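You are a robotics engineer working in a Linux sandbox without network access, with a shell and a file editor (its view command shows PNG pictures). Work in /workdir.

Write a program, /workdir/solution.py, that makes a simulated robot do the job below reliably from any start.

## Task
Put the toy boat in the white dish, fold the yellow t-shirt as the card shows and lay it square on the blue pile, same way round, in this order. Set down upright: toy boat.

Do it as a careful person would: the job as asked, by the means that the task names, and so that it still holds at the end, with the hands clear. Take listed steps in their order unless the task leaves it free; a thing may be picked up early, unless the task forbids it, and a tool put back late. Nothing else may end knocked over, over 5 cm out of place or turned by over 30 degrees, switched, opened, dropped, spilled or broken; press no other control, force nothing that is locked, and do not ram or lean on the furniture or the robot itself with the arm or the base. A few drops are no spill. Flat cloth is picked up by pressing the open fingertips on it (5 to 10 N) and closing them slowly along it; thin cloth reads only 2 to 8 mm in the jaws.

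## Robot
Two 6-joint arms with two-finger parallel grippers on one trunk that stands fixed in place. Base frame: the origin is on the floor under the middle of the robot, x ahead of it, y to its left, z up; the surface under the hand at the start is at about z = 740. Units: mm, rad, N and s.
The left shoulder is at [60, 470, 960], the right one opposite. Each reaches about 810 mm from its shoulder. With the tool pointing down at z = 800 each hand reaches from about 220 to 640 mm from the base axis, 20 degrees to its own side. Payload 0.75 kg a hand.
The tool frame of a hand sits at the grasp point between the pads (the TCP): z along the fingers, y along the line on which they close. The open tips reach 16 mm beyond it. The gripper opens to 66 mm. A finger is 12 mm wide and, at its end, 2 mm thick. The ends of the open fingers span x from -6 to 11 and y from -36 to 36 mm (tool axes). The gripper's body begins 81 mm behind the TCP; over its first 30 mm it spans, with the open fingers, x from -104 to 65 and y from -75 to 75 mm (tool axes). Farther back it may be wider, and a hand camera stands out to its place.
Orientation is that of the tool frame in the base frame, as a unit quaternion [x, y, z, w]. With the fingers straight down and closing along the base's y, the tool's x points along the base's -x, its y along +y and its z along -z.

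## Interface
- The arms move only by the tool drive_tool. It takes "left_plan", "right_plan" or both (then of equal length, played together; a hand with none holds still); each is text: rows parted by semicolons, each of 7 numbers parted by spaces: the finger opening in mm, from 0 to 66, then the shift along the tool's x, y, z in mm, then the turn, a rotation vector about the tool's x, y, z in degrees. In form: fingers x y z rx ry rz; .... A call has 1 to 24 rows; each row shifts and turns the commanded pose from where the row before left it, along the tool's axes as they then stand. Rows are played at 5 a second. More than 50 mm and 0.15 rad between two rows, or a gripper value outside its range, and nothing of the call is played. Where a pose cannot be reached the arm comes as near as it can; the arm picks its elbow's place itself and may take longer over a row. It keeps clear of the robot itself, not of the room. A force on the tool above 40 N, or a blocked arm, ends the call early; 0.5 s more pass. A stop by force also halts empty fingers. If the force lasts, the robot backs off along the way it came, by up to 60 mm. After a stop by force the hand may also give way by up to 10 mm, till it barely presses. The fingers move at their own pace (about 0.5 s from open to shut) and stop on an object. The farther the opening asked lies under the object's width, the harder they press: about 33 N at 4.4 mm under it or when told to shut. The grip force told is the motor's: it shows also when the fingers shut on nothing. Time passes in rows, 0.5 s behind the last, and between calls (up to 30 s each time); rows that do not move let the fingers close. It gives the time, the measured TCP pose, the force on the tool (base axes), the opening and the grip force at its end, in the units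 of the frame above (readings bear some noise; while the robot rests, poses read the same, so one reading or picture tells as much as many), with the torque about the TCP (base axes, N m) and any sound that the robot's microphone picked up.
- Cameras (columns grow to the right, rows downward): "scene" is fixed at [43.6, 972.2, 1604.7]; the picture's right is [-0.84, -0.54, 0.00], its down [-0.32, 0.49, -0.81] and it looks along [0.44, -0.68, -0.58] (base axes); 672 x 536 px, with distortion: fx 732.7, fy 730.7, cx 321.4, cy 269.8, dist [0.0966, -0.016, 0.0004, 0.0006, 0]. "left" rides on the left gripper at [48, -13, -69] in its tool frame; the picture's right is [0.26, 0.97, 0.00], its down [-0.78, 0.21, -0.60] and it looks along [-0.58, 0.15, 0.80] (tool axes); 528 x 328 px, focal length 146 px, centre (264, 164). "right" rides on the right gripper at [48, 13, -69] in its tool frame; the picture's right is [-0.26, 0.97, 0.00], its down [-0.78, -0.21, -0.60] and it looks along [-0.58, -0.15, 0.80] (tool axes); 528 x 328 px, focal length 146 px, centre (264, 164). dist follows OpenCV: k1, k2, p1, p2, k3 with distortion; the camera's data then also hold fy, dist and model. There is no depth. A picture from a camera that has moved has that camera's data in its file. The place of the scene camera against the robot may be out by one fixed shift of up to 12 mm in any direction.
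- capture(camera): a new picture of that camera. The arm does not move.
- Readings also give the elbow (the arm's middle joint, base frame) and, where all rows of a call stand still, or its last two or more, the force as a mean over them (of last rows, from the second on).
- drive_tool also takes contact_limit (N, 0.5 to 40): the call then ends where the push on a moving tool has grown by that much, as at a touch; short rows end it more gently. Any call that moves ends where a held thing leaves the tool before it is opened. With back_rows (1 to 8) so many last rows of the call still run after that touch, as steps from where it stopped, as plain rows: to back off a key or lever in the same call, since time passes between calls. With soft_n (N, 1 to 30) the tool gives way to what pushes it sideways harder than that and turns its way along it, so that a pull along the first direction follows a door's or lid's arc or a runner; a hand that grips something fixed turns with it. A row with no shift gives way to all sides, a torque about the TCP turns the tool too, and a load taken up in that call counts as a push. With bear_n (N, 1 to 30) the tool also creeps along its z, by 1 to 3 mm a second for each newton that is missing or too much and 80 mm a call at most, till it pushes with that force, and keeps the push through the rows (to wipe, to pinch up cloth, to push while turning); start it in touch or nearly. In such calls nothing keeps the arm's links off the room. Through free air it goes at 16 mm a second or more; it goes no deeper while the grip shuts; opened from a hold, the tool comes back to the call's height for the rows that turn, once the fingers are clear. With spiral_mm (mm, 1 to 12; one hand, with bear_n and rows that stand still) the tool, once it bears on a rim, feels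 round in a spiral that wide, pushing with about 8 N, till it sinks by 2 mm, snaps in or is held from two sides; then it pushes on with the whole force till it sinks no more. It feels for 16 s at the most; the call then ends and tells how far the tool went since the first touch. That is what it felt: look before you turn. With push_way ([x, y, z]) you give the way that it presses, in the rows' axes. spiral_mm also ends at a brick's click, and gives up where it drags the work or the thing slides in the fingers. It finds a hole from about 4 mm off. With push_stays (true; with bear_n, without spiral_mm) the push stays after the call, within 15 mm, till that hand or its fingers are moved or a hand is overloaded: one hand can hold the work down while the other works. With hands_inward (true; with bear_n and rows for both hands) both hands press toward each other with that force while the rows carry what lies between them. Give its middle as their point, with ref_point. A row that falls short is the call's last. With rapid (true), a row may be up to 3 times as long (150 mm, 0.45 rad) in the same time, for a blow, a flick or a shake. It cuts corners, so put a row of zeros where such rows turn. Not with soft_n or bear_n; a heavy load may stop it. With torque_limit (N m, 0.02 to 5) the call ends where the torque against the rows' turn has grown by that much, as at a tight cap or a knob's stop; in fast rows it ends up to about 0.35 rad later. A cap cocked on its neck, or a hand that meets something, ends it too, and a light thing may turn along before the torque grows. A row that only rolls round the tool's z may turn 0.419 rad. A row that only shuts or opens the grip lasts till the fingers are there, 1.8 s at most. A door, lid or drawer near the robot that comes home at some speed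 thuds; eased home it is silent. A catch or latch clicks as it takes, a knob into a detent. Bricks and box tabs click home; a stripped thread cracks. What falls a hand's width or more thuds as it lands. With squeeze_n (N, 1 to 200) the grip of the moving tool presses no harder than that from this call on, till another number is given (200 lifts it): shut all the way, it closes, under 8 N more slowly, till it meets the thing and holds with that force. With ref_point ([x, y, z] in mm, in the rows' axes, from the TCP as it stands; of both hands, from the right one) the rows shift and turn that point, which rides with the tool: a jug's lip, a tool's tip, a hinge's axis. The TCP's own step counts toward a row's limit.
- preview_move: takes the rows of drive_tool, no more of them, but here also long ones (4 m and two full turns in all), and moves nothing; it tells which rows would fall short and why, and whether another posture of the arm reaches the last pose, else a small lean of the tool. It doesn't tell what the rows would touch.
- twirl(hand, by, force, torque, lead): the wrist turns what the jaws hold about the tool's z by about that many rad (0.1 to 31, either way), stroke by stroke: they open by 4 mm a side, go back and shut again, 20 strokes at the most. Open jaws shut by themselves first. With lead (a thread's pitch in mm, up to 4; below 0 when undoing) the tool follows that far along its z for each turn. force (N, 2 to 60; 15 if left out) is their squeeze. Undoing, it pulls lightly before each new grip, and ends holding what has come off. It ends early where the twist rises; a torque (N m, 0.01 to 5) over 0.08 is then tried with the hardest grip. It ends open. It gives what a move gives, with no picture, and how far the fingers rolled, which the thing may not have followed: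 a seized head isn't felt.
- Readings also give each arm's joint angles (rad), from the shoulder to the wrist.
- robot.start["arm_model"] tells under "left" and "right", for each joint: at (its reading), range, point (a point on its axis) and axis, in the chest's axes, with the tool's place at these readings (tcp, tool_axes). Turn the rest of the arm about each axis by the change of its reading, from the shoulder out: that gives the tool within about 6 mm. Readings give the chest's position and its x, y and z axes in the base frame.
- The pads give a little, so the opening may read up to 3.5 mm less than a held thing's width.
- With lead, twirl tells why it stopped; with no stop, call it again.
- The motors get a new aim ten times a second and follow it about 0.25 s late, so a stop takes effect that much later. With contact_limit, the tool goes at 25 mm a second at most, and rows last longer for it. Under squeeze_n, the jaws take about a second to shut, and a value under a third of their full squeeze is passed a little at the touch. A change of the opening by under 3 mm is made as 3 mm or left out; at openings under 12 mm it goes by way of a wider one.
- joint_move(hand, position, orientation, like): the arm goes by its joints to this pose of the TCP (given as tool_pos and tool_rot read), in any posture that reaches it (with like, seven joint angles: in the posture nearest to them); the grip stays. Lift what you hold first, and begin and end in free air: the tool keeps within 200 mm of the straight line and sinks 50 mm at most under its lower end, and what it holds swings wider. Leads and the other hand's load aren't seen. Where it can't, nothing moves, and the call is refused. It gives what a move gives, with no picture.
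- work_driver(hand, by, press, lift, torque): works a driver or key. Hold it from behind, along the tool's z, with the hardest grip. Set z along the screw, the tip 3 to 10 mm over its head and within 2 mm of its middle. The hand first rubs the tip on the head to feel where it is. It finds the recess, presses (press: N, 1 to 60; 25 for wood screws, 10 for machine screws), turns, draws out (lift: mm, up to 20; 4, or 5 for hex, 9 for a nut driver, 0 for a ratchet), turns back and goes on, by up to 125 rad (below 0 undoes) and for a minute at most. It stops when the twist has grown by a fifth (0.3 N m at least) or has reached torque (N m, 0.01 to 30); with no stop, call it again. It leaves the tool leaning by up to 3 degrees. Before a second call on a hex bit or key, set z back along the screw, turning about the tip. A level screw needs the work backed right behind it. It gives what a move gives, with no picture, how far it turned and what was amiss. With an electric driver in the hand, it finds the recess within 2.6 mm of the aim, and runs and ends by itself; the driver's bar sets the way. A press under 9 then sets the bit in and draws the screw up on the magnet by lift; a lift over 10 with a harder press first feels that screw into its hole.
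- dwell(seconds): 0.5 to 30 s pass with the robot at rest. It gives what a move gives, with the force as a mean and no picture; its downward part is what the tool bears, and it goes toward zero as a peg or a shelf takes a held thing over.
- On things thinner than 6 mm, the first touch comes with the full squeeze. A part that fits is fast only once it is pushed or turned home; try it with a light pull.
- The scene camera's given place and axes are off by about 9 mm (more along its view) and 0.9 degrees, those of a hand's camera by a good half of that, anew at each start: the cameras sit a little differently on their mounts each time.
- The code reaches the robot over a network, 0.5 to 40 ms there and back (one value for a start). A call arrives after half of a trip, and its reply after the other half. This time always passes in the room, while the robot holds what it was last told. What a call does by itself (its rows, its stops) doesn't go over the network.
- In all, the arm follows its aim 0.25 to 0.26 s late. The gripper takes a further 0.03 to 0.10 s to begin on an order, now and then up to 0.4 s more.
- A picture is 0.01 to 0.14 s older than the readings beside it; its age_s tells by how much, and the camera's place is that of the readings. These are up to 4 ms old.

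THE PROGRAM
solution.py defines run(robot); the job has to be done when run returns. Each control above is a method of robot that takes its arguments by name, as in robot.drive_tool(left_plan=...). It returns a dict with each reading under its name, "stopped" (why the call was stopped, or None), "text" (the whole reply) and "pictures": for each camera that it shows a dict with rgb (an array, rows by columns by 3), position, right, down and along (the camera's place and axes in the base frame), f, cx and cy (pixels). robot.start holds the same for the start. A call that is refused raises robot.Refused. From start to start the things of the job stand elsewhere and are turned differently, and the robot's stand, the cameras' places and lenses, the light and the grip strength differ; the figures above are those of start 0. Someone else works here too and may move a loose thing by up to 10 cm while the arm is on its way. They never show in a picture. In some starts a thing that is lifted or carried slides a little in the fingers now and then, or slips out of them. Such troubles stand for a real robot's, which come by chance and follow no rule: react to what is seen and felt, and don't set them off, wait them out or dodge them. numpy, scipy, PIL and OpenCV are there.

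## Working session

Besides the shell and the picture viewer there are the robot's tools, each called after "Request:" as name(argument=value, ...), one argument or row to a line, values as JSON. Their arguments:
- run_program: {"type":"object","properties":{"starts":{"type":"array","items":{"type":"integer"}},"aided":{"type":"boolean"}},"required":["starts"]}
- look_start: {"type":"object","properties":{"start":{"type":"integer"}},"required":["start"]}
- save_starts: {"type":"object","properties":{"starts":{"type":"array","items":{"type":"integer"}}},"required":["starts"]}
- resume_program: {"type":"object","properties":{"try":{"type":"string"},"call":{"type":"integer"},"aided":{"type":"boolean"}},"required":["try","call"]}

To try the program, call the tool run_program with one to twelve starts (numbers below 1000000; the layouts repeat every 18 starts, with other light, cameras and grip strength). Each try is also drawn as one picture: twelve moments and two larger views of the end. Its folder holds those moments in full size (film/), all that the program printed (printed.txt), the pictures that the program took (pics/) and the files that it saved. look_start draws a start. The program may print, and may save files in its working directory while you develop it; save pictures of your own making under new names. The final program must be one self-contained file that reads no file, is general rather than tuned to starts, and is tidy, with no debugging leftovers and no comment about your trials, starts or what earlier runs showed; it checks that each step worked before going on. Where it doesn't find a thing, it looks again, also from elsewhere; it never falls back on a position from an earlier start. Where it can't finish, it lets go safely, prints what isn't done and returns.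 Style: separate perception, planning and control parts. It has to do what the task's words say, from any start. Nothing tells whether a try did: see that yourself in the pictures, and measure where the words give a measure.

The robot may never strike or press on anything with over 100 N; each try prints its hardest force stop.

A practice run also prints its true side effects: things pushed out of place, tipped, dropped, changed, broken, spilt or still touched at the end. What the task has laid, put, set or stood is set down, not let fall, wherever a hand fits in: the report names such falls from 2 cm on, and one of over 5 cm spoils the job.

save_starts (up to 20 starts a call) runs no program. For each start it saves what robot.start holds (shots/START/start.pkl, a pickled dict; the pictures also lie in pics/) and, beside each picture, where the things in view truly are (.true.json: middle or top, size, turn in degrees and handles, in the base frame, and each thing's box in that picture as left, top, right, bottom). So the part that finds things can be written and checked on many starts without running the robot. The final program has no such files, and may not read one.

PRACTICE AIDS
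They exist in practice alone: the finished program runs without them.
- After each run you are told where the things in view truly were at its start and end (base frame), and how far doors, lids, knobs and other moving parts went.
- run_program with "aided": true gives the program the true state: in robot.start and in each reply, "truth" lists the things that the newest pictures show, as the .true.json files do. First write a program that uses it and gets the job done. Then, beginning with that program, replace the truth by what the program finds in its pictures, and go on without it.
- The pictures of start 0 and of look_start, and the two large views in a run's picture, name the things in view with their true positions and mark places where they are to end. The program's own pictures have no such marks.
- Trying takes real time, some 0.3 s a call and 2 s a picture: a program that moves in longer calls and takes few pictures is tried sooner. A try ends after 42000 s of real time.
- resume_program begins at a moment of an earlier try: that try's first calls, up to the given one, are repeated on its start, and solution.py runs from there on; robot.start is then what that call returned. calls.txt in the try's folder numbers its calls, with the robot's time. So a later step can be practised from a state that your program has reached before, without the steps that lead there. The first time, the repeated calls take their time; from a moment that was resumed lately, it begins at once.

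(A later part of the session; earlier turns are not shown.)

```bash
cd /workdir/dev; cat src/p30_calib.py src/p40_see.py src/p45_find.py
```

```text
# ======================================================================================
# Perception: cameras and their calibration
# ======================================================================================

class Shot:
    """A picture of a hand's camera, with the readings at which it was taken."""

    def __init__(self, hand, picture, tool, opening):
        self.hand, self.opening = hand, opening
        self.rgb = np.asarray(picture["rgb"])
        self.focal = picture["f"]
        self.centre = np.array([picture["cx"], picture["cy"]]) - 0.5
        self.joints = inverse(hand, tool)
        axes = Rotation.from_matrix(np.array([picture[k] for k in ("right", "down", "along")]).T).as_matrix()
        self.mount = Pose(tool.R.T @ (picture["position"] - tool.p), tool.R.T @ axes)
        self.place(np.zeros(12))

    def place(self, errors):
        """Sets the camera's pose from six joint offsets and the mount's shift and turn."""
        tool = forward(self.hand, self.joints + errors[:6])
        self.position = tool.p + tool.R @ (self.mount.p + errors[6:9])
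        self.axes = tool.R @ from_rotvec(errors[9:]) @ self.mount.R
        return self

    def local_rays(self, pixels):
        return unit(at_height((np.asarray(pixels, float) - self.centre) / self.focal, 1.0))

    def rays(self, pixels):
        return self.local_rays(pixels) @ self.axes.T

    def on_plane(self, pixels, z):
        rays = self.rays(pixels)
        return self.position + rays * ((z - self.position[2]) / np.minimum(rays[..., 2:], -1e-3))

    def project(self, points):
        local = (points - self.position) @ self.axes
        depth = local[..., 2:]
        return np.where(depth > 5, local[..., :2] / np.maximum(depth, 5) * self.focal + self.centre, -1e4)


def features(shot):
    """SIFT points of the room, as pixels and descriptors; the black robot is left out."""
    top = shot.rgb.max(axis=2).astype(int)
    black = ((top < 45) & (top - shot.rgb.min(axis=2) < 10)).astype(np.uint8)
    free = 1 - cv2.dilate(cv2.morphologyEx(black, cv2.MORPH_OPEN, np.ones((7, 7))), np.ones((11, 11)))
    grey = cv2.resize(cv2.cvtColor(shot.rgb, cv2.COLOR_RGB2GRAY), None, fx=1.5, fy=1.5,
                      interpolation=cv2.INTER_CUBIC)
    sift = cv2.SIFT_create(1200, contrastThreshold=0.02, enable_precise_upscale=True)
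    points, words = sift.detectAndCompute(grey, cv2.resize(free, grey.shape[::-1]))
    if len(points) < 2:
        return np.zeros((0, 2)), np.zeros((0, 128), np.float32)
    pixels = (np.array([point.pt for point in points]) + 0.5) / 1.5 - 0.5
    return pixels, np.sqrt(words / np.maximum(words.sum(axis=1, keepdims=True), 1))


class Matches:
    """Points of the room that were recognised in two pictures each."""

    def __init__(self, shots):
        self.shots = shots
        found = [features(shot) for shot in shots]
        index, rays = [], []
        for a, b in itertools.combinations(range(len(shots)), 2):
            (pixels_a, words_a), (pixels_b, words_b) = found[a], found[b]
            if min(len(words_a), len(words_b)) < 2 or norm(shots[a].position - shots[b].position) < 30:
                continue
            gap = 2 - 2 * words_a @ words_b.T
            best, least = gap.argmin(axis=1), np.partition(gap, 1, axis=1)
            keep = (least[:, 0] < 0.6 * least[:, 1]) & (gap.argmin(axis=0)[best] == np.arange(len(best)))
            index.append(np.tile([a, b], (keep.sum(), 1)))
            rays.append(np.stack([shots[a].local_rays(pixels_a[keep]),
                                  shots[b].local_rays(pixels_b[best[keep]])], axis=1))
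        self.index, self.local = np.concatenate(index), np.concatenate(rays)

    def _lines(self):
        positions = np.array([shot.position for shot in self.shots])[self.index]
        axes = np.array([shot.axes for shot in self.shots])[self.index]
        return positions, np.einsum("nkij,nkj->nki", axes, self.local)

    def misses(self):
        """The angle by which the two rays of each match pass each other."""
        positions, rays = self._lines()
        normals = np.cross(unit(positions[:, 1] - positions[:, 0])[:, None], rays)
        return (normals[:, 0] * rays[:, 1]).sum(axis=1) / np.sqrt((normals ** 2).sum(axis=(1, 2)) + 1e-4)

    def points(self):
        """Where the rays of the good, well separated matches cross."""
        positions, rays = self._lines()
        normal = np.cross(rays[:, 0], rays[:, 1])
        across = np.cross(positions[:, 1] - positions[:, 0], rays[:, 1])
        along = (across * normal).sum(axis=1) / np.maximum(norm(normal) ** 2, 1e-9)
        keep = (np.abs(self.misses()) < 0.003) & (norm(normal) > 0.15) & (along > 50)
        return (positions[:, 0] + rays[:, 0] * along[:, None])[keep]


ERROR_SPREAD = np.array([0.017, 0.006, 0.006, 0.05, 0.035, 0.025, 4.5, 4.5, 4.5, 0.008, 0.008, 0.008])


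def calibrate(matches):
    """Each arm's joint offsets and camera mount, such that the matched rays meet."""
    def errors_of(x):
        return dict(zip(HANDS, x.reshape(2, -1) * ERROR_SPREAD))

    def misses(x):
        errors = errors_of(x)
        for shot in matches.shots:
            shot.place(errors[shot.hand])
        return matches.misses()

    x = np.zeros(2 * len(ERROR_SPREAD))
    for scale in np.geomspace(0.05, 0.0015, 16).tolist() + [0.0015] * 4:
        miss = misses(x)
        slope = np.array([(misses(x + step) - miss) / 1e-3 for step in np.eye(len(x)) * 1e-3]).T
        weight = 0.15 / scale ** 2 / (1 + (miss / scale) ** 2) ** 2
        x -= np.linalg.solve((slope.T * weight) @ slope + np.eye(len(x)), slope.T @ (weight * miss) + x)
    return errors_of(x), int(np.sum(np.abs(misses(x)) < 0.003))


# ======================================================================================
# Perception: views from above
# ======================================================================================

def clear_of_fingers(shots):
    """The part of a hand camera's picture that its open fingers leave free."""
    stack = np.array([cv2.blur(shot.rgb, (3, 3)) for shot in shots]).astype(int)
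    level = stack.max(axis=3)
    black = (level < 90) & (level - stack.min(axis=3) < 12 + level // 8)
    fingers = (black.mean(axis=0) > 0.7).astype(np.uint8)
    fingers[:70] = 0
    fingers = cv2.dilate(cv2.morphologyEx(fingers, cv2.MORPH_OPEN, np.ones((3, 3))), np.ones((11, 11)))
    return np.cumsum(fingers, axis=0) == 0


class Grid:
    """Square cells over a part of the table; rows run along x, columns along y."""

    def __init__(self, low, high, cell):
        self.low, self.cell = np.array(low, float), cell
        self.shape = tuple(np.ceil((np.array(high) - self.low) / cell).astype(int) + 1)
        self.xy = self.low + np.moveaxis(np.indices(self.shape), 0, -1) * cell

    @classmethod
    def around(cls, centre, radius, cell):
        return cls(np.asarray(centre)[:2] - radius, np.asarray(centre)[:2] + radius, cell)

    def sample(self, values, points, outside=0.0):
        index = (np.asarray(points, float)[..., :2] - self.low) / self.cell
        flat = ndimage.map_coordinates(np.asarray(values, np.float32), index.reshape(-1, 2).T, order=1, cval=outside)
        return flat.reshape(index.shape[:-1])

    def fill(self, polygon):
        mask = np.zeros(self.shape, np.uint8)
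        corners = np.round((np.asarray(polygon)[:, 1::-1] - self.low[::-1]) / self.cell * 16).astype(np.int32)
        return cv2.fillPoly(mask, [corners], 1, shift=4) > 0

    def depth(self, mask):
        """Distance to the mask's outline: positive inside it, negative outside."""
        inner, outer = (cv2.distanceTransform(m.astype(np.uint8), cv2.DIST_L2, 0) for m in (mask, ~mask))
        return np.clip((inner - outer + np.where(mask, -0.5, 0.5)) * self.cell, -2000, 2000)

    def disc(self, radius):
        size = 2 * int(round(radius / self.cell)) + 1
        return cv2.getStructuringElement(cv2.MORPH_ELLIPSE, (size, size))

    def opened(self, mask, radius):
        return cv2.morphologyEx(mask.astype(np.uint8), cv2.MORPH_OPEN, self.disc(radius)) > 0

    def closed(self, mask, radius):
        return cv2.morphologyEx(mask.astype(np.uint8), cv2.MORPH_CLOSE, self.disc(radius)) > 0

    def area(self, mask):
        return mask.sum() * self.cell ** 2


def largest(mask):
    labels, count = ndimage.label(mask)
    return labels == 1 + np.bincount(labels.ravel())[1:].argmax() if count else mask


def flatten(shot, grid, z):
    """A picture laid onto the level plane at z, and how well it shows each cell (0: not at all)."""
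    points = at_height(grid.xy, z)
    pixels = shot.project(points).astype(np.float32)
    picture = cv2.remap(shot.colour, pixels, None, cv2.INTER_CUBIC)
    seen = cv2.remap(shot.free, pixels, None, cv2.INTER_LINEAR)
    sight = shot.position - points
    steepness = np.maximum(sight[..., 2], 0) / norm(sight)
    return picture, (seen * steepness ** 4 * (300 / norm(sight)) ** 2).astype(np.float32)


def mosaic(shots, grid, z, sharpness=4):
    """The pictures merged on a level plane, each cell mostly from the one that shows it best."""
    total, weights = np.zeros(grid.shape + (3,)), np.zeros(grid.shape)
    for shot in shots:
        picture, quality = flatten(shot, grid, z)
        weight = quality.astype(float) ** sharpness
        total += picture * weight[..., None]
        weights += weight
    return (total / np.maximum(weights, 1e-300)[..., None]).astype(np.float32), weights ** (1 / sharpness)


def table_colour(rgb, free):
    """The commonest bright and nearly neutral colour in a picture."""
    pixels = rgb[free].astype(float)[::7] + 1
    top = pixels.max(axis=1)
    pale = pixels[(top > 60) & (top - pixels.min(axis=1) < 0.3 * top)]
    return np.median(pale, axis=0) if len(pale) > 300 else None


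class Eyes:
    """Takes calibrated pictures whose colours are scaled so that the table is near (1, 1, 1)."""

    def __init__(self, arms, shots, errors):
        self.arms, self.errors = arms, errors
        self.free, self.tint = {}, {}
        for hand in HANDS:
            own = [shot for shot in shots if shot.hand == hand]
            clear = clear_of_fingers(own)
            inside = cv2.distanceTransform(np.pad(clear, 1).astype(np.uint8), cv2.DIST_L2, 3)[1:-1, 1:-1]
            self.free[hand] = np.clip((inside - 2) / 14, 0, 1)
            colours = [table_colour(shot.rgb, clear) for shot in own]
            self.tint[hand] = np.median([c for c in colours if c is not None], axis=0)
        for shot in shots:
            self.develop(shot)

    def develop(self, shot):
        shot.colour = (shot.rgb / self.tint[shot.hand]).astype(np.float32)
        level = shot.colour.max(axis=2)
        black = (level < 0.42) & (level - shot.colour.min(axis=2) < 0.06 + 0.15 * level)
        black = cv2.dilate(cv2.morphologyEx(black.astype(np.uint8), cv2.MORPH_OPEN, np.ones((5, 5))), np.ones((5, 5)))
        shot.free = self.free[shot.hand] * np.where(black, 0.05, 1).astype(np.float32)
        return shot.place(self.errors[shot.hand])

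    def shoot(self, hand):
        return self.develop(self.arms.capture(hand))


# ======================================================================================
# Perception: the things on the table
# ======================================================================================

class Placed:
    """Converts between the table's axes and those of a thing with a `centre` and a `yaw`."""

    def local(self, points):
        return turned(np.asarray(points)[..., :2] - self.centre, -self.yaw)

    def world(self, points):
        return self.centre + turned(points, self.yaw)


class Frame(Placed, namedtuple("Frame", "centre yaw")):
    """Level axes."""


class Box(Placed, namedtuple("Box", "centre yaw size")):
    """A level rectangle; its first side runs along `yaw`."""

    @classmethod
    def around(cls, points):
        centre, size, angle = cv2.minAreaRect(np.asarray(points, np.float32))
        box = cls(np.array(centre), np.radians(angle), np.array(size))
        return box if size[0] >= size[1] else cls(box.centre, box.yaw + np.pi / 2, box.size[::-1])

    def reversed(self):
        return self._replace(yaw=wrap(self.yaw + np.pi))

    def corners(self, margin=0.0):
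        return self.world(np.array([[1, 1], [1, -1], [-1, -1], [-1, 1]]) * (self.size / 2 + margin))

    def distance(self, points):
        """Distance to the rectangle's outline, negative inside it."""
        beyond = np.abs(self.local(points)) - self.size / 2
        return norm(np.maximum(beyond, 0)) + np.minimum(beyond.max(axis=-1), 0)


def excess(picture, channel, over):
    """By which share of it one colour channel exceeds another."""
    return (picture[..., channel] - picture[..., over]) / (np.maximum(picture[..., channel], 0) + 0.05)


def is_red(picture):
    return excess(picture, 0, 1) > 0.45


def is_blue(picture):
    return excess(picture, 2, 0) > 0.3


def is_yellow(picture):
    return (excess(picture, 1, 2) > 0.37) & ~is_red(picture)


def blobs(mask):
    labels, count = ndimage.label(mask)
    return [labels == label for label in range(1, count + 1)]


def hull(grid, mask):
    return cv2.convexHull(grid.xy[mask].astype(np.float32))[:, 0].astype(float)


ROOM = Grid((40, -860), (960, 700), 4.0)
BENCH = Grid((120, -620), (840, 580), 2.5)
DISH_SIZE, DISH_CORNER = np.array([121.0, 96.0]), 18.0


def find_table(shots):
    """The outline of the table top."""
    picture, _ = mosaic(shots, ROOM, TABLE_Z)
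    level = picture.max(axis=2)
    pale = (level > 0.55) & (level - picture.min(axis=2) < 0.16 * level)
    top = largest(ROOM.opened(pale | is_blue(picture) | is_yellow(picture), 24))
    return hull(ROOM, top) if top.any() else None


def find_card(points):
    """The ground that the leaning card stands on, from points on its printed face."""
    points = points[(points[:, 2] > TABLE_Z + 40) & (points[:, 2] < TABLE_Z + 280) & (norm(points[:, :2]) < 1200)]
    if len(points) < 60:
        return None
    trios = points[np.random.default_rng(0).integers(len(points), size=(300, 3))]
    normals = np.cross(trios[:, 1] - trios[:, 0], trios[:, 2] - trios[:, 0])
    near = np.abs(((points[:, None] - trios[:, 0]) * unit(normals)).sum(axis=2)) < 8
    face = points[near[:, np.argmax(near.sum(axis=0) * (norm(normals) > 1))]]
    middle = face.mean(axis=0)
    normal = np.linalg.svd(face - middle, full_matrices=False)[2][2]
    normal *= np.sign(-normal[:2] @ middle[:2])
    back = -unit(normal[:2])
    foot = middle[:2] - back * (middle[2] - TABLE_Z) * normal[2] / norm(normal[:2])
    low, high = np.percentile((face[:, :2] - foot) @ left_of(back), [1, 99])
    return Box(foot + back * 85 + left_of(back) * (low + high) / 2, heading(back), np.array([170, high - low + 90]))


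def find_pile(shots, z):
    """The top shirt of the blue pile; the box's yaw points to its collar."""
    rough = largest(ROOM.opened(is_blue(mosaic(shots, ROOM, z)[0]), 32))
    if ROOM.area(rough) < 15000:
        return None
    grid = Grid.around(ROOM.xy[rough].mean(axis=0), 210, 1.5)
    picture, _ = mosaic(shots, grid, z)
    blue = largest(grid.opened(is_blue(picture), 4))
    lit = picture[..., 2] > 0.55 * np.median(picture[blue, 2])
    top = ndimage.binary_fill_holes(largest(grid.opened(blue & lit, 4)))
    pile = Box.around(grid.xy[top])
    along, across = np.moveaxis(pile.local(grid.xy), -1, 0)
    neckline = grid.fill(hull(grid, top)) & ~top & (np.abs(across) < pile.size[1] / 4)
    return pile if np.sign(along[neckline]).sum() > 0 else pile.reversed()


def whiteness(shots, grid):
    """How bright the table is at the height of the dish's rim, and where that is seen."""
    picture, quality = mosaic(shots, grid, TABLE_Z + 18)
    return cv2.GaussianBlur(picture.min(axis=2), None, 0.7), quality > 0


def along_sides(box, margin):
    """Points along each of a box's four sides, so far outside them."""
    corners = box.corners(margin)
    return np.linspace(corners, np.roll(corners, 1, axis=0), 14)[2:-2]


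def find_dish(shots, grid, keep_out):
    """The place where the dish's outline best follows a sharp step from bright inside to darker outside."""
    white, seen = whiteness(shots, grid)
    fine, coarse = (cv2.GaussianBlur(np.log(np.maximum(white, 0.3)), None, blur / grid.cell) for blur in (1.5, 6.0))
    slope = np.array(np.gradient(fine - coarse, grid.cell)) * (grid.depth(seen & (white > 0.35)) > 4)
    slope /= np.hypot(*slope) + 0.012
    allowed = np.all([thing.distance(grid.xy) > 30 for thing in keep_out], axis=0)
    stencil, best, best_match = Grid.around((0, 0), 80, grid.cell), None, 0.44
    for yaw, corner in itertools.product(np.radians(np.arange(0, 180, 4)), (DISH_CORNER, DISH_CORNER + 1.5)):
        outside = Box(np.zeros(2), yaw, DISH_SIZE - 2 * DISH_CORNER).distance(stencil.xy) - corner
        band = np.exp(-(outside / 2) ** 2)
        inward = -np.array(np.gradient(outside, grid.cell)) * band / band.sum()
        match = sum(cv2.filter2D(slope[k], -1, inward[k], borderType=cv2.BORDER_CONSTANT) for k in (0, 1)) * allowed
        if match.max() > best_match:
            best, best_match = Box(grid.xy.reshape(-1, 2)[match.argmax()], yaw, DISH_SIZE), match.max()
    DBG.match = best_match  #DBG
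    return best


def rim_shows(shot, dish):
    """Whether the dish is still in its place, from a close picture that shows only part of it."""
    grid = Grid.around(dish.centre, 110, 1.0)
    white, seen = whiteness([shot], grid)
    across = np.array([along_sides(dish, margin) for margin in range(-14, 15, 2)])
    shown = (grid.sample(seen & (white > 0.35), across) > 0.99).all(axis=0)
    profile = grid.sample(white, across[:, shown])
    steps = (profile[:-3] / profile[3:]).max(axis=0)
    print('rim', shown.sum(), np.round(np.percentile(steps, [10, 30, 50, 70]) * 100) if shown.any() else None)  #DBG
    return shown.sum() < 5 or np.median(steps) > 1.2


def find_boat(shots, grid, deck_z):
    """The boat's hull: a red blob of its size that isn't a print on the shirt. Yaw points to the bow."""
    picture, _ = mosaic(shots, grid, deck_z)
    red, yellow = is_red(picture), is_yellow(picture)
    hulls = []
    for blob in blobs(grid.closed(red, 10)):
        if grid.area(blob) > 200:
            box = Box.around(grid.xy[blob])
            around = np.abs(box.distance(grid.xy) - 12) < 8
            if 25 < box.size[0] < 100 and 14 < box.size[1] < 60 and yellow[around].mean() < 0.5:
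                hulls.append(blob)
    if not hulls:
        return None
    points = grid.xy[grid.fill(hull(grid, max(hulls, key=np.sum)))]
    yaw = heading(np.linalg.eigh(np.cov(points.T))[1][:, 1])
    low, high = (f(turned(points, -yaw), axis=0) for f in (np.min, np.max))
    boat = Box(turned((low + high) / 2, yaw), yaw, high - low)
    return boat if boat.local(points)[:, 0].mean() < 0 else boat.reversed()


def find_yellow(shots, room, z):
    """Where the yellow shirt lies, as a mask on the ROOM grid."""
    yellow = is_yellow(mosaic(shots, ROOM, z)[0]) & (room.card.distance(ROOM.xy) > 0)
    yellow &= ROOM.depth(ROOM.fill(room.table)) > -40
    return ndimage.binary_fill_holes(largest(ROOM.closed(ROOM.opened(yellow, 8), 8)))


Room = namedtuple("Room", "table card pile dish")


def find_room(shots, points):
    """The things that the arms must keep clear of; None if one of them isn't found."""
    table, card, pile = find_table(shots), find_card(points), find_pile(shots, PILE_TOP)
    if table is None or card is None or pile is None:
        return None
    dish = find_dish(shots, BENCH, [card, pile])
    return dish and Room(table, card, pile, dish)
```

```bash
cd /workdir/dev; cat src/p47_shirt.py src/p50_plan.py
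```

```text
# ======================================================================================
# Perception: the yellow shirt
# ======================================================================================
# The shirt's frame has its origin between the collar's tips; u runs to the hem, v to the left.

LENGTH, HALF_WIDTH, ARMPIT = 432.0, 158.0, 185.0
CLOTH = Grid((60, -620), (780, 520), 2.0)


def traced(corners, spacing=10.0):
    """Evenly spaced points along a polyline."""
    corners = np.asarray(corners, float)
    way = np.concatenate([[0], np.cumsum(norm(np.diff(corners, axis=0)))])
    at = np.linspace(0, way[-1], int(way[-1] / spacing) + 2)
    return np.column_stack([np.interp(at, way, corners[:, k]) for k in (0, 1)])


def mirrored(points):
    return np.asarray(points, float) * [1, -1]


HALF_COLLAR = traced([(13, 0), (10, 25), (1, 49), (15, 65)], 5)
COLLAR = np.vstack([HALF_COLLAR, mirrored(HALF_COLLAR)])
SHOULDER_SEAM = traced([(20, 75), (30, 100), (42, 130)])
SIDE_SEAM = traced([(ARMPIT + 20, HALF_WIDTH), (LENGTH - 30, HALF_WIDTH)])
HEM = traced([(LENGTH, -130), (LENGTH, 130)])
FLAT_OUTLINE = np.vstack([COLLAR, SHOULDER_SEAM, mirrored(SHOULDER_SEAM), SIDE_SEAM, mirrored(SIDE_SEAM), HEM])


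HEM_END = np.vstack([HEM, SIDE_SEAM[-12:], mirrored(SIDE_SEAM[-12:])])
HEM_PANEL = Grid((LENGTH - 130, -130), (LENGTH - 34, 130), 4.0).xy.reshape(-1, 2)

Grasp = namedtuple("Grasp", "point inward facing", defaults=(None,))


def hem_frame(left, right):
    """The frame of a shirt with the hem's corners at these points."""
    yaw = heading(left - right) - np.pi / 2
    return Frame((left + right) / 2 - LENGTH * direction(yaw), yaw)


def outline_of(mask):
    """Points round a mask on the CLOTH grid, 4 mm apart and anticlockwise, and the inward normal at each."""
    cells = max(cv2.findContours(mask.astype(np.uint8), cv2.RETR_EXTERNAL, cv2.CHAIN_APPROX_NONE)[0], key=len)
    ring = CLOTH.xy[cells[:, 0, 1], cells[:, 0, 0]]
    ring = ndimage.gaussian_filter1d(traced(np.vstack([ring, ring[:1]]), 4.0)[:-1], 2.0, axis=0, mode="wrap")
    return ring, turned(unit(np.roll(ring, -2, axis=0) - np.roll(ring, 2, axis=0)), np.pi / 2)


def folded_box(mask, yaw):
    """The rectangle that the edges of a folded shirt follow, with its long sides about along `yaw`."""
    ring, inward = outline_of(CLOTH.fill(hull(CLOTH, CLOTH.opened(mask, 6))))
    for _ in range(3):
        askew = wrap(2 * (heading(inward.T) - yaw) + np.pi) / 2
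        yaw += np.average(askew, weights=np.exp(-(askew / 0.3) ** 2))
    low, high = np.percentile(turned(ring, -yaw), [7, 93], axis=0)
    return Box(turned((low + high) / 2, yaw), yaw, high - low)


def blue_mask(shots, z):
    picture, quality = mosaic(shots, CLOTH, z)
    return CLOTH.opened(is_blue(picture) & (quality > 0), 2)


def yellow_mask(shots, z):
    picture, quality = mosaic(shots, CLOTH, z)
    return CLOTH.opened(is_yellow(picture) & (quality > 0), 2)


def slopes(function):
    """The Jacobian of a function that is only smooth over whole millimetres."""
    return lambda x: np.array([function(x + h) - function(x - h) for h in np.eye(len(x))]).T / 2


class Cloth:
    """The yellow shirt as seen from above. Its outline is what the pictures agree on at height z."""

    def __init__(self, shots, room, z):
        self.shots, self.z = shots, z  #DBG
        own = (room.card.distance(CLOTH.xy) > 0) & (room.dish.distance(CLOTH.xy) > -5)
        off_pile = room.pile.distance(CLOTH.xy) > 12
        votes, prints, weights = np.zeros((3,) + CLOTH.shape)
        for shot in shots:
            picture, quality = flatten(shot, CLOTH, z)
            yellow = CLOTH.opened(is_yellow(picture) & own & (quality > 0), 2)
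            coloured = is_red(picture) & own | is_blue(picture) & off_pile
            printed = coloured & (CLOTH.depth(yellow) > -30) & (room.dish.distance(CLOTH.xy) > 0)
            shirt = CLOTH.closed(yellow | printed, 4)
            shirt |= (CLOTH.depth(CLOTH.depth(shirt) > -70) > 70) & (CLOTH.depth(CLOTH.opened(printed, 4)) > -80)
            votes += quality * ndimage.binary_fill_holes(shirt)
            prints += quality * printed
            weights += quality
        self.mask = ndimage.binary_fill_holes(largest(CLOTH.opened(votes > 0.72 * weights, 4)))
        self.printed = CLOTH.area(self.mask & (prints > 0.4 * weights))
        self.depth_map = CLOTH.depth(self.mask)
        self.points = CLOTH.xy[self.mask]
        picture = mosaic(shots, CLOTH, z)[0]
        self.shade = np.log(np.maximum(picture[..., :2].mean(axis=2), 0.02))
        self.emblem = CLOTH.xy[largest(is_red(picture) & own & (self.depth_map > -25) & (self.shade > -2.5))]
        if CLOTH.area(self.mask) < 8000:
            raise Mishap("the shirt is not where it was expected")

    def depth(self, points):
        return CLOTH.sample(self.depth_map, points, -500.0)

    def fit(self, outline, guess):
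        """The frame near `guess` that lays the outline's points best onto the cloth's edge."""
        def misses(x):
            return self.depth(Frame(x[:2], x[2] / 200).world(outline))

        x = np.append(guess.centre, guess.yaw * 200)
        for scale in (25.0, 8.0, 3.0):
            x = least_squares(misses, x, loss="cauchy", f_scale=scale, jac=slopes(misses)).x
        return Frame(x[:2], x[2] / 200)

    def agreement(self, outline, frame, within=9.0):
        """The share of an outline that lies on the cloth's edge."""
        return np.mean(np.abs(self.depth(frame.world(outline))) < within)

    def creasing(self, points):
        """How strongly folds show in the shading at these points; about 0.04 for smooth cloth."""
        relief = cv2.GaussianBlur(self.shade, None, 1.0) - cv2.GaussianBlur(self.shade, None, 4.0)
        return np.percentile(np.abs(CLOTH.sample(relief, points)), 97)

    def stitched_edge(self):
        """The longest stretch of the outline that has a hem's stitching beside it, as points."""
        ring, inward = outline_of(self.mask)
        shade = CLOTH.sample(self.shade, ring[:, None] + inward[:, None] * np.arange(1.0, 27.0)[:, None])
        line = np.minimum(shade[:, :-10], shade[:, 10:]) - shade[:, 5:-5]
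        line = ndimage.median_filter(ndimage.uniform_filter1d(line, 5, axis=0, mode="wrap").max(axis=1), 9, mode="wrap")
        bend = np.abs(wrap(np.roll(heading(inward.T), 4) - np.roll(heading(inward.T), -4)))
        stitched = (line > 0.022) & (bend < 0.6)
        start = np.argmin(stitched)
        return np.roll(ring, -start, axis=0)[largest(np.roll(stitched, -start))]

    def tips(self, least=0.1):
        """The corners and lobes that stick out, as (tip, inward direction, sharpness)."""
        cover = cv2.filter2D(self.mask.astype(np.float32), -1, CLOTH.disc(44) / CLOTH.disc(44).sum())
        rim = CLOTH.xy[self.mask & (self.depth_map < 3)]
        sharpness = 0.5 - CLOTH.sample(cover, rim)
        found = []
        for k in np.argsort(-sharpness):
            if sharpness[k] > least and all(norm(rim[k] - tip) > 55 for tip, _, _ in found):
                near = self.points[norm(self.points - rim[k]) < 44]
                found.append((rim[k], heading(near.mean(axis=0) - rim[k]), sharpness[k]))
        return found

    def fitted_hem(self):
        """The shirt's frame by the outline of a smooth hem and the side seams next to it, or None."""
        best, best_score = None, 0.85
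        for (a, _, _), (b, _, _) in itertools.permutations(self.tips(), 2):
            if 1.6 * HALF_WIDTH < norm(a - b) < 2.2 * HALF_WIDTH:
                frame = hem_frame(a, b)
                score = np.mean(self.depth(frame.world(HEM_PANEL)) > 0) ** 2
                if score > 0.6:
                    frame = self.fit(HEM_END, frame)
                    score *= self.agreement(HEM_END, frame, 14.0) * min(0.06 / self.creasing(frame.world(HEM_PANEL)), 1)
                    if score > best_score:
                        best, best_score = frame, score
        return best

    def stitched_hem(self):
        """The shirt's frame by stitching that runs from one corner to another, farther than on a cuff; or None."""
        stitches, tips = self.stitched_edge(), np.array([tip for tip, _, _ in self.tips()])
        if len(stitches) < 45 or len(tips) < 2:
            return None
        gaps = norm(tips[:, None] - stitches[[-1, 0]])
        left, right = tips[gaps.argmin(axis=0)]
        return hem_frame(left, right) if gaps.min(axis=0).max() < 90 and 215 < norm(left - right) < 345 else None

    def edge(self, frame, u, side):
        """How far the cloth reaches to one side of a frame's axis at u (side +1: left, -1: right)."""
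        local = frame.local(self.points)
        return (side * local[np.abs(local[:, 0] - u) < 6, 1]).max(initial=0.0)

    def farthest(self, way, among=None, band=18.0):
        """A point just inside the cloth where it reaches out farthest in a direction."""
        points = self.points if among is None else self.points[among]
        reach = points @ unit(way)
        tip = points[np.argmax(reach)]
        return points[(reach > reach.max() - band) & (norm(points - tip) < 2.5 * band)].mean(axis=0)


# ======================================================================================
# Planning: poses of the hands
# ======================================================================================

CAMERA_MOUNT = np.array([48.0, 0.0, -69.0])
DISH_FLOOR, DISH_RIM, BOAT_TOP, HEAP_HEIGHT = 5.0, 22.0, 41.0, 85.0


def least_lean(hand, pose_at, most=1.65):
    """The first of the poses pose_at(lean) that the arm reaches, or None."""
    for lean in np.arange(0.0, most, 0.02):
        pose = pose_at(lean)
        if within_span(hand, pose):
            return pose if reachable(hand, pose) else None
    return None


def headroom(pose, room):
    """How far the gripper's body stays above the table, the pile, the dish with the boat, and the leaning card."""
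    points = body_points(pose)
    card_face = TABLE_Z + 3 * (room.card.local(points)[:, 0] + room.card.size[0] / 2)
    in_dish = room.dish.distance(points)
    floor = np.select([room.card.distance(points) < 0, room.pile.distance(points) < 8, in_dish < -15, in_dish < 8],
                      [card_face, PILE_TOP, TABLE_Z + BOAT_TOP, TABLE_Z + DISH_RIM], TABLE_Z)
    return (points[:, 2] - floor).min()


def pinch_choices(room, hand, grasp, z):
    """(cost, pose) with both fingertips level; cheap ones are upright and close along the wanted direction."""
    tip, toward, closing = at_height(grasp.point, z), azimuth(hand, grasp.point), grasp.inward
    yaws, leans = np.meshgrid(closing + np.radians(np.arange(0, 360, 15)), np.arange(-0.6, 0.95, 0.06))
    askew = np.abs(wrap(yaws - toward))
    cost = 0.6 * wrap(2 * (yaws + np.pi / 2 - closing)) ** 2 / 4 + leans ** 2 + 0.01 * askew
    if grasp.facing is not None:
        cost[np.abs(wrap(yaws - grasp.facing)) > 1.2] = np.inf
    setback = np.moveaxis(direction(yaws) * np.sin(leans), 0, -1) * (WRIST_TO_TCP + TCP_TO_TIP)
    cost[(norm(tip[:2] - SHOULDER[hand][:2] - setback) > WRIST_SPAN) | (askew > 2.1)] = np.inf
    choices = []
    for k in np.flatnonzero(np.isfinite(cost)):
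        pose = tip_pose(tip, tool_axes(yaws.flat[k], leans.flat[k]))
        clear = headroom(pose, room) if reachable(hand, pose) else 0.0
        if clear > 2:
            choices.append((cost.flat[k] + 0.05 * max(16 - clear, 0), pose))
    return sorted(choices, key=lambda choice: choice[0])


def pinch_poses(room, grasps, z, holding={}):
    """Poses for one or two hands that pinch, clear of each other and of a hand that is holding; or None."""
    choices = {hand: pinch_choices(room, hand, grasp, z) for hand, grasp in grasps.items()}
    if len(grasps) + len(holding) > 1:
        choices = {hand: own[:40] + own[40::4] for hand, own in choices.items()}
    choices.update({hand: [(0.0, pose)] for hand, pose in holding.items()})
    for choice in sorted(itertools.product(*choices.values()), key=lambda pair: sum(c[0] for c in pair)):
        poses = [pose for _, pose in choice]
        if len(poses) == 1 or hand_gap(*poses) > 16:
            return dict(zip(grasps, poses))
    return None


def off_the_things(room, grasp):
    """The grasp moved into the cloth as far as it takes for the fingers to miss the pile and the dish."""
    for inset in np.arange(0.0, 61.0, 5.0):
        point = inside(grasp, inset).point
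        if room.pile.distance(point) > 36 and room.dish.distance(point) > 24 and point[0] > 212:
            return inside(grasp, inset)
    return None


def inside(grasp, inset):
    return grasp._replace(point=grasp.point + direction(grasp.inward) * inset)


def view_pose(hand, target, distance, yaw=None):
    """Has the hand's camera look at a point, from as steeply above as it can."""
    toward = azimuth(hand, target)

    def pose_at(lean):
        axes = tool_axes(toward if yaw is None else yaw, lean, toward)
        sight = axes @ unit([-0.07, 0.0, 1.0])
        return Pose(np.asarray(target, float) - sight * distance - axes @ CAMERA_MOUNT, axes)

    pose = least_lean(hand, pose_at, 1.2) or made_reachable(hand, pose_at(0.3))
    if pose is None:
        raise OutOfReach("a place can't be looked at")
    return pose


# ======================================================================================
# Planning: the boat
# ======================================================================================

DECK_Z = TABLE_Z + 15

Berth = namedtuple("Berth", "centre z yaw cost")
Carry = namedtuple("Carry", "hand take stand")


def boat_grip(hand, tip, yaw, pitch):
    """A pose that closes across a hull lying along `yaw`, rolled only as far as the reach demands."""
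    side = yaw + np.copysign(np.pi / 2, wrap(azimuth(hand, tip) - yaw))
    roll_axis = np.array([np.sin(side), -np.cos(side), 0.0])
    return least_lean(hand, lambda roll: tip_pose(tip + UP * 20 * np.sin(roll),
                                                  from_rotvec(roll_axis * roll) @ tool_axes(yaw, pitch)), 0.6)


def plan_boat_carry(hand, boat, berths):
    """Poses to take the boat and to stand it in one of the berths, with the jaws as level as can be."""
    hold = np.array([-0.1 * boat.size[0], 0.0])
    best, best_cost = None, np.inf
    for flip, pitch in itertools.product((0, np.pi), np.arange(0.0, 0.8, 0.1)):
        take = boat_grip(hand, at_height(boat.world(hold), TABLE_Z + 5), boat.yaw + flip, pitch)
        if take is None or abs(wrap(boat.yaw + flip - azimuth(hand, boat.centre))) > 2.0:
            continue
        for berth, nod in itertools.product(berths, (0.0, -0.15, 0.15, -0.3, 0.3)):
            cost = take.R[2, 1] ** 2 + 0.1 * pitch ** 2 + nod ** 2 + berth.cost
            if cost < best_cost:
                tip = at_height(berth.centre + turned(hold, berth.yaw - flip), berth.z + 5 + 20 * abs(nod))
                stand = boat_grip(hand, tip, berth.yaw, pitch + nod)
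                if stand is not None and cost + stand.R[2, 1] ** 2 < best_cost:
                    best, best_cost = Carry(hand, take, stand), cost + stand.R[2, 1] ** 2
    return best


def plan_boat(room, shirt, boat):
    """Straight into the dish if one hand can do that well, else first to where the other takes over."""
    nearest = min(HANDS, key=lambda hand: norm(room.dish.centre - SHOULDER[hand][:2]))
    direct = plan_boat_carry(nearest, boat, dish_berths(nearest, room.dish))
    if direct is not None and abs(direct.take.R[2, 1]) < 0.33:
        return direct
    return plan_boat_carry(other(nearest), boat, handover_berths(other(nearest), room, shirt, boat)) or direct


def dish_berths(hand, dish):
    return [Berth(dish.centre, TABLE_Z + DISH_FLOOR, azimuth(hand, dish.centre) + off, 0.02 * abs(off))
            for off in (0, -0.3, 0.3, -0.6, 0.6)]


def handover_berths(hand, room, shirt, boat):
    """Free spots on the table where the other hand can take the boat over and go on to the dish."""
    taker, spots = other(hand), ROOM.xy[::5, ::5].reshape(-1, 2)
    heap = ROOM.depth(shirt)
    free = np.minimum.reduce([room.dish.distance(spots), room.pile.distance(spots), -ROOM.sample(heap, spots),
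                              room.card.distance(spots) - 40, ROOM.sample(ROOM.depth(ROOM.fill(room.table)), spots)])
    reach = np.maximum(*(norm(spots - SHOULDER[h][:2]) for h in HANDS))
    over_heap = (ROOM.sample(heap, np.linspace(spots, room.dish.centre, 8)) > 0).mean(axis=0)
    way = norm(spots - boat.centre) + norm(spots - room.dish.centre)
    cost = (np.maximum(reach - 600, 0) + 6 * np.maximum(45 - free, 0) + 0.5 * way + 400 * over_heap) / 1000
    berths = []
    for index in np.argsort(cost)[:12]:
        spot = spots[index]
        lean = max(norm(spot - SHOULDER[taker][:2]) - 560, 0) / 220
        for yaw in np.radians(np.arange(-45, 46, 15)):
            roll = lean * np.sin(yaw - azimuth(taker, spot))
            berths.append(Berth(spot, TABLE_Z, yaw, cost[index] + roll ** 2))
    return berths


def obstacle_heights(room, shirt):
    """How high a carried boat has to be over each cell of the ROOM grid."""
    heights = np.zeros(ROOM.shape)
    for near, height in ((room.dish.distance(ROOM.xy) < 55, DISH_RIM),
                         (room.pile.distance(ROOM.xy) < 55, PILE_TOP - TABLE_Z + 8),
                         (ROOM.depth(shirt) > -35, HEAP_HEIGHT)):
        heights[near] = np.maximum(heights[near], height)
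    return heights


def low_route(start, end, heights):
    """Points from start to end, as (x, y, lift), that go round high things rather than over them."""
    best, best_cost = None, np.inf
    share = np.linspace(0, 1, int(norm(end - start) / 30) + 3)
    for bulge in np.arange(-120, 121, 15):
        points = start + np.outer(share, end - start) + np.outer(np.sin(np.pi * share), left_of(unit(end - start))) * bulge
        lift = ndimage.maximum_filter1d(ROOM.sample(heights, points), 3) + 16
        cost = lift.sum() + abs(bulge)
        if cost < best_cost:
            best, best_cost = np.column_stack([points, lift]), cost
    return best
```

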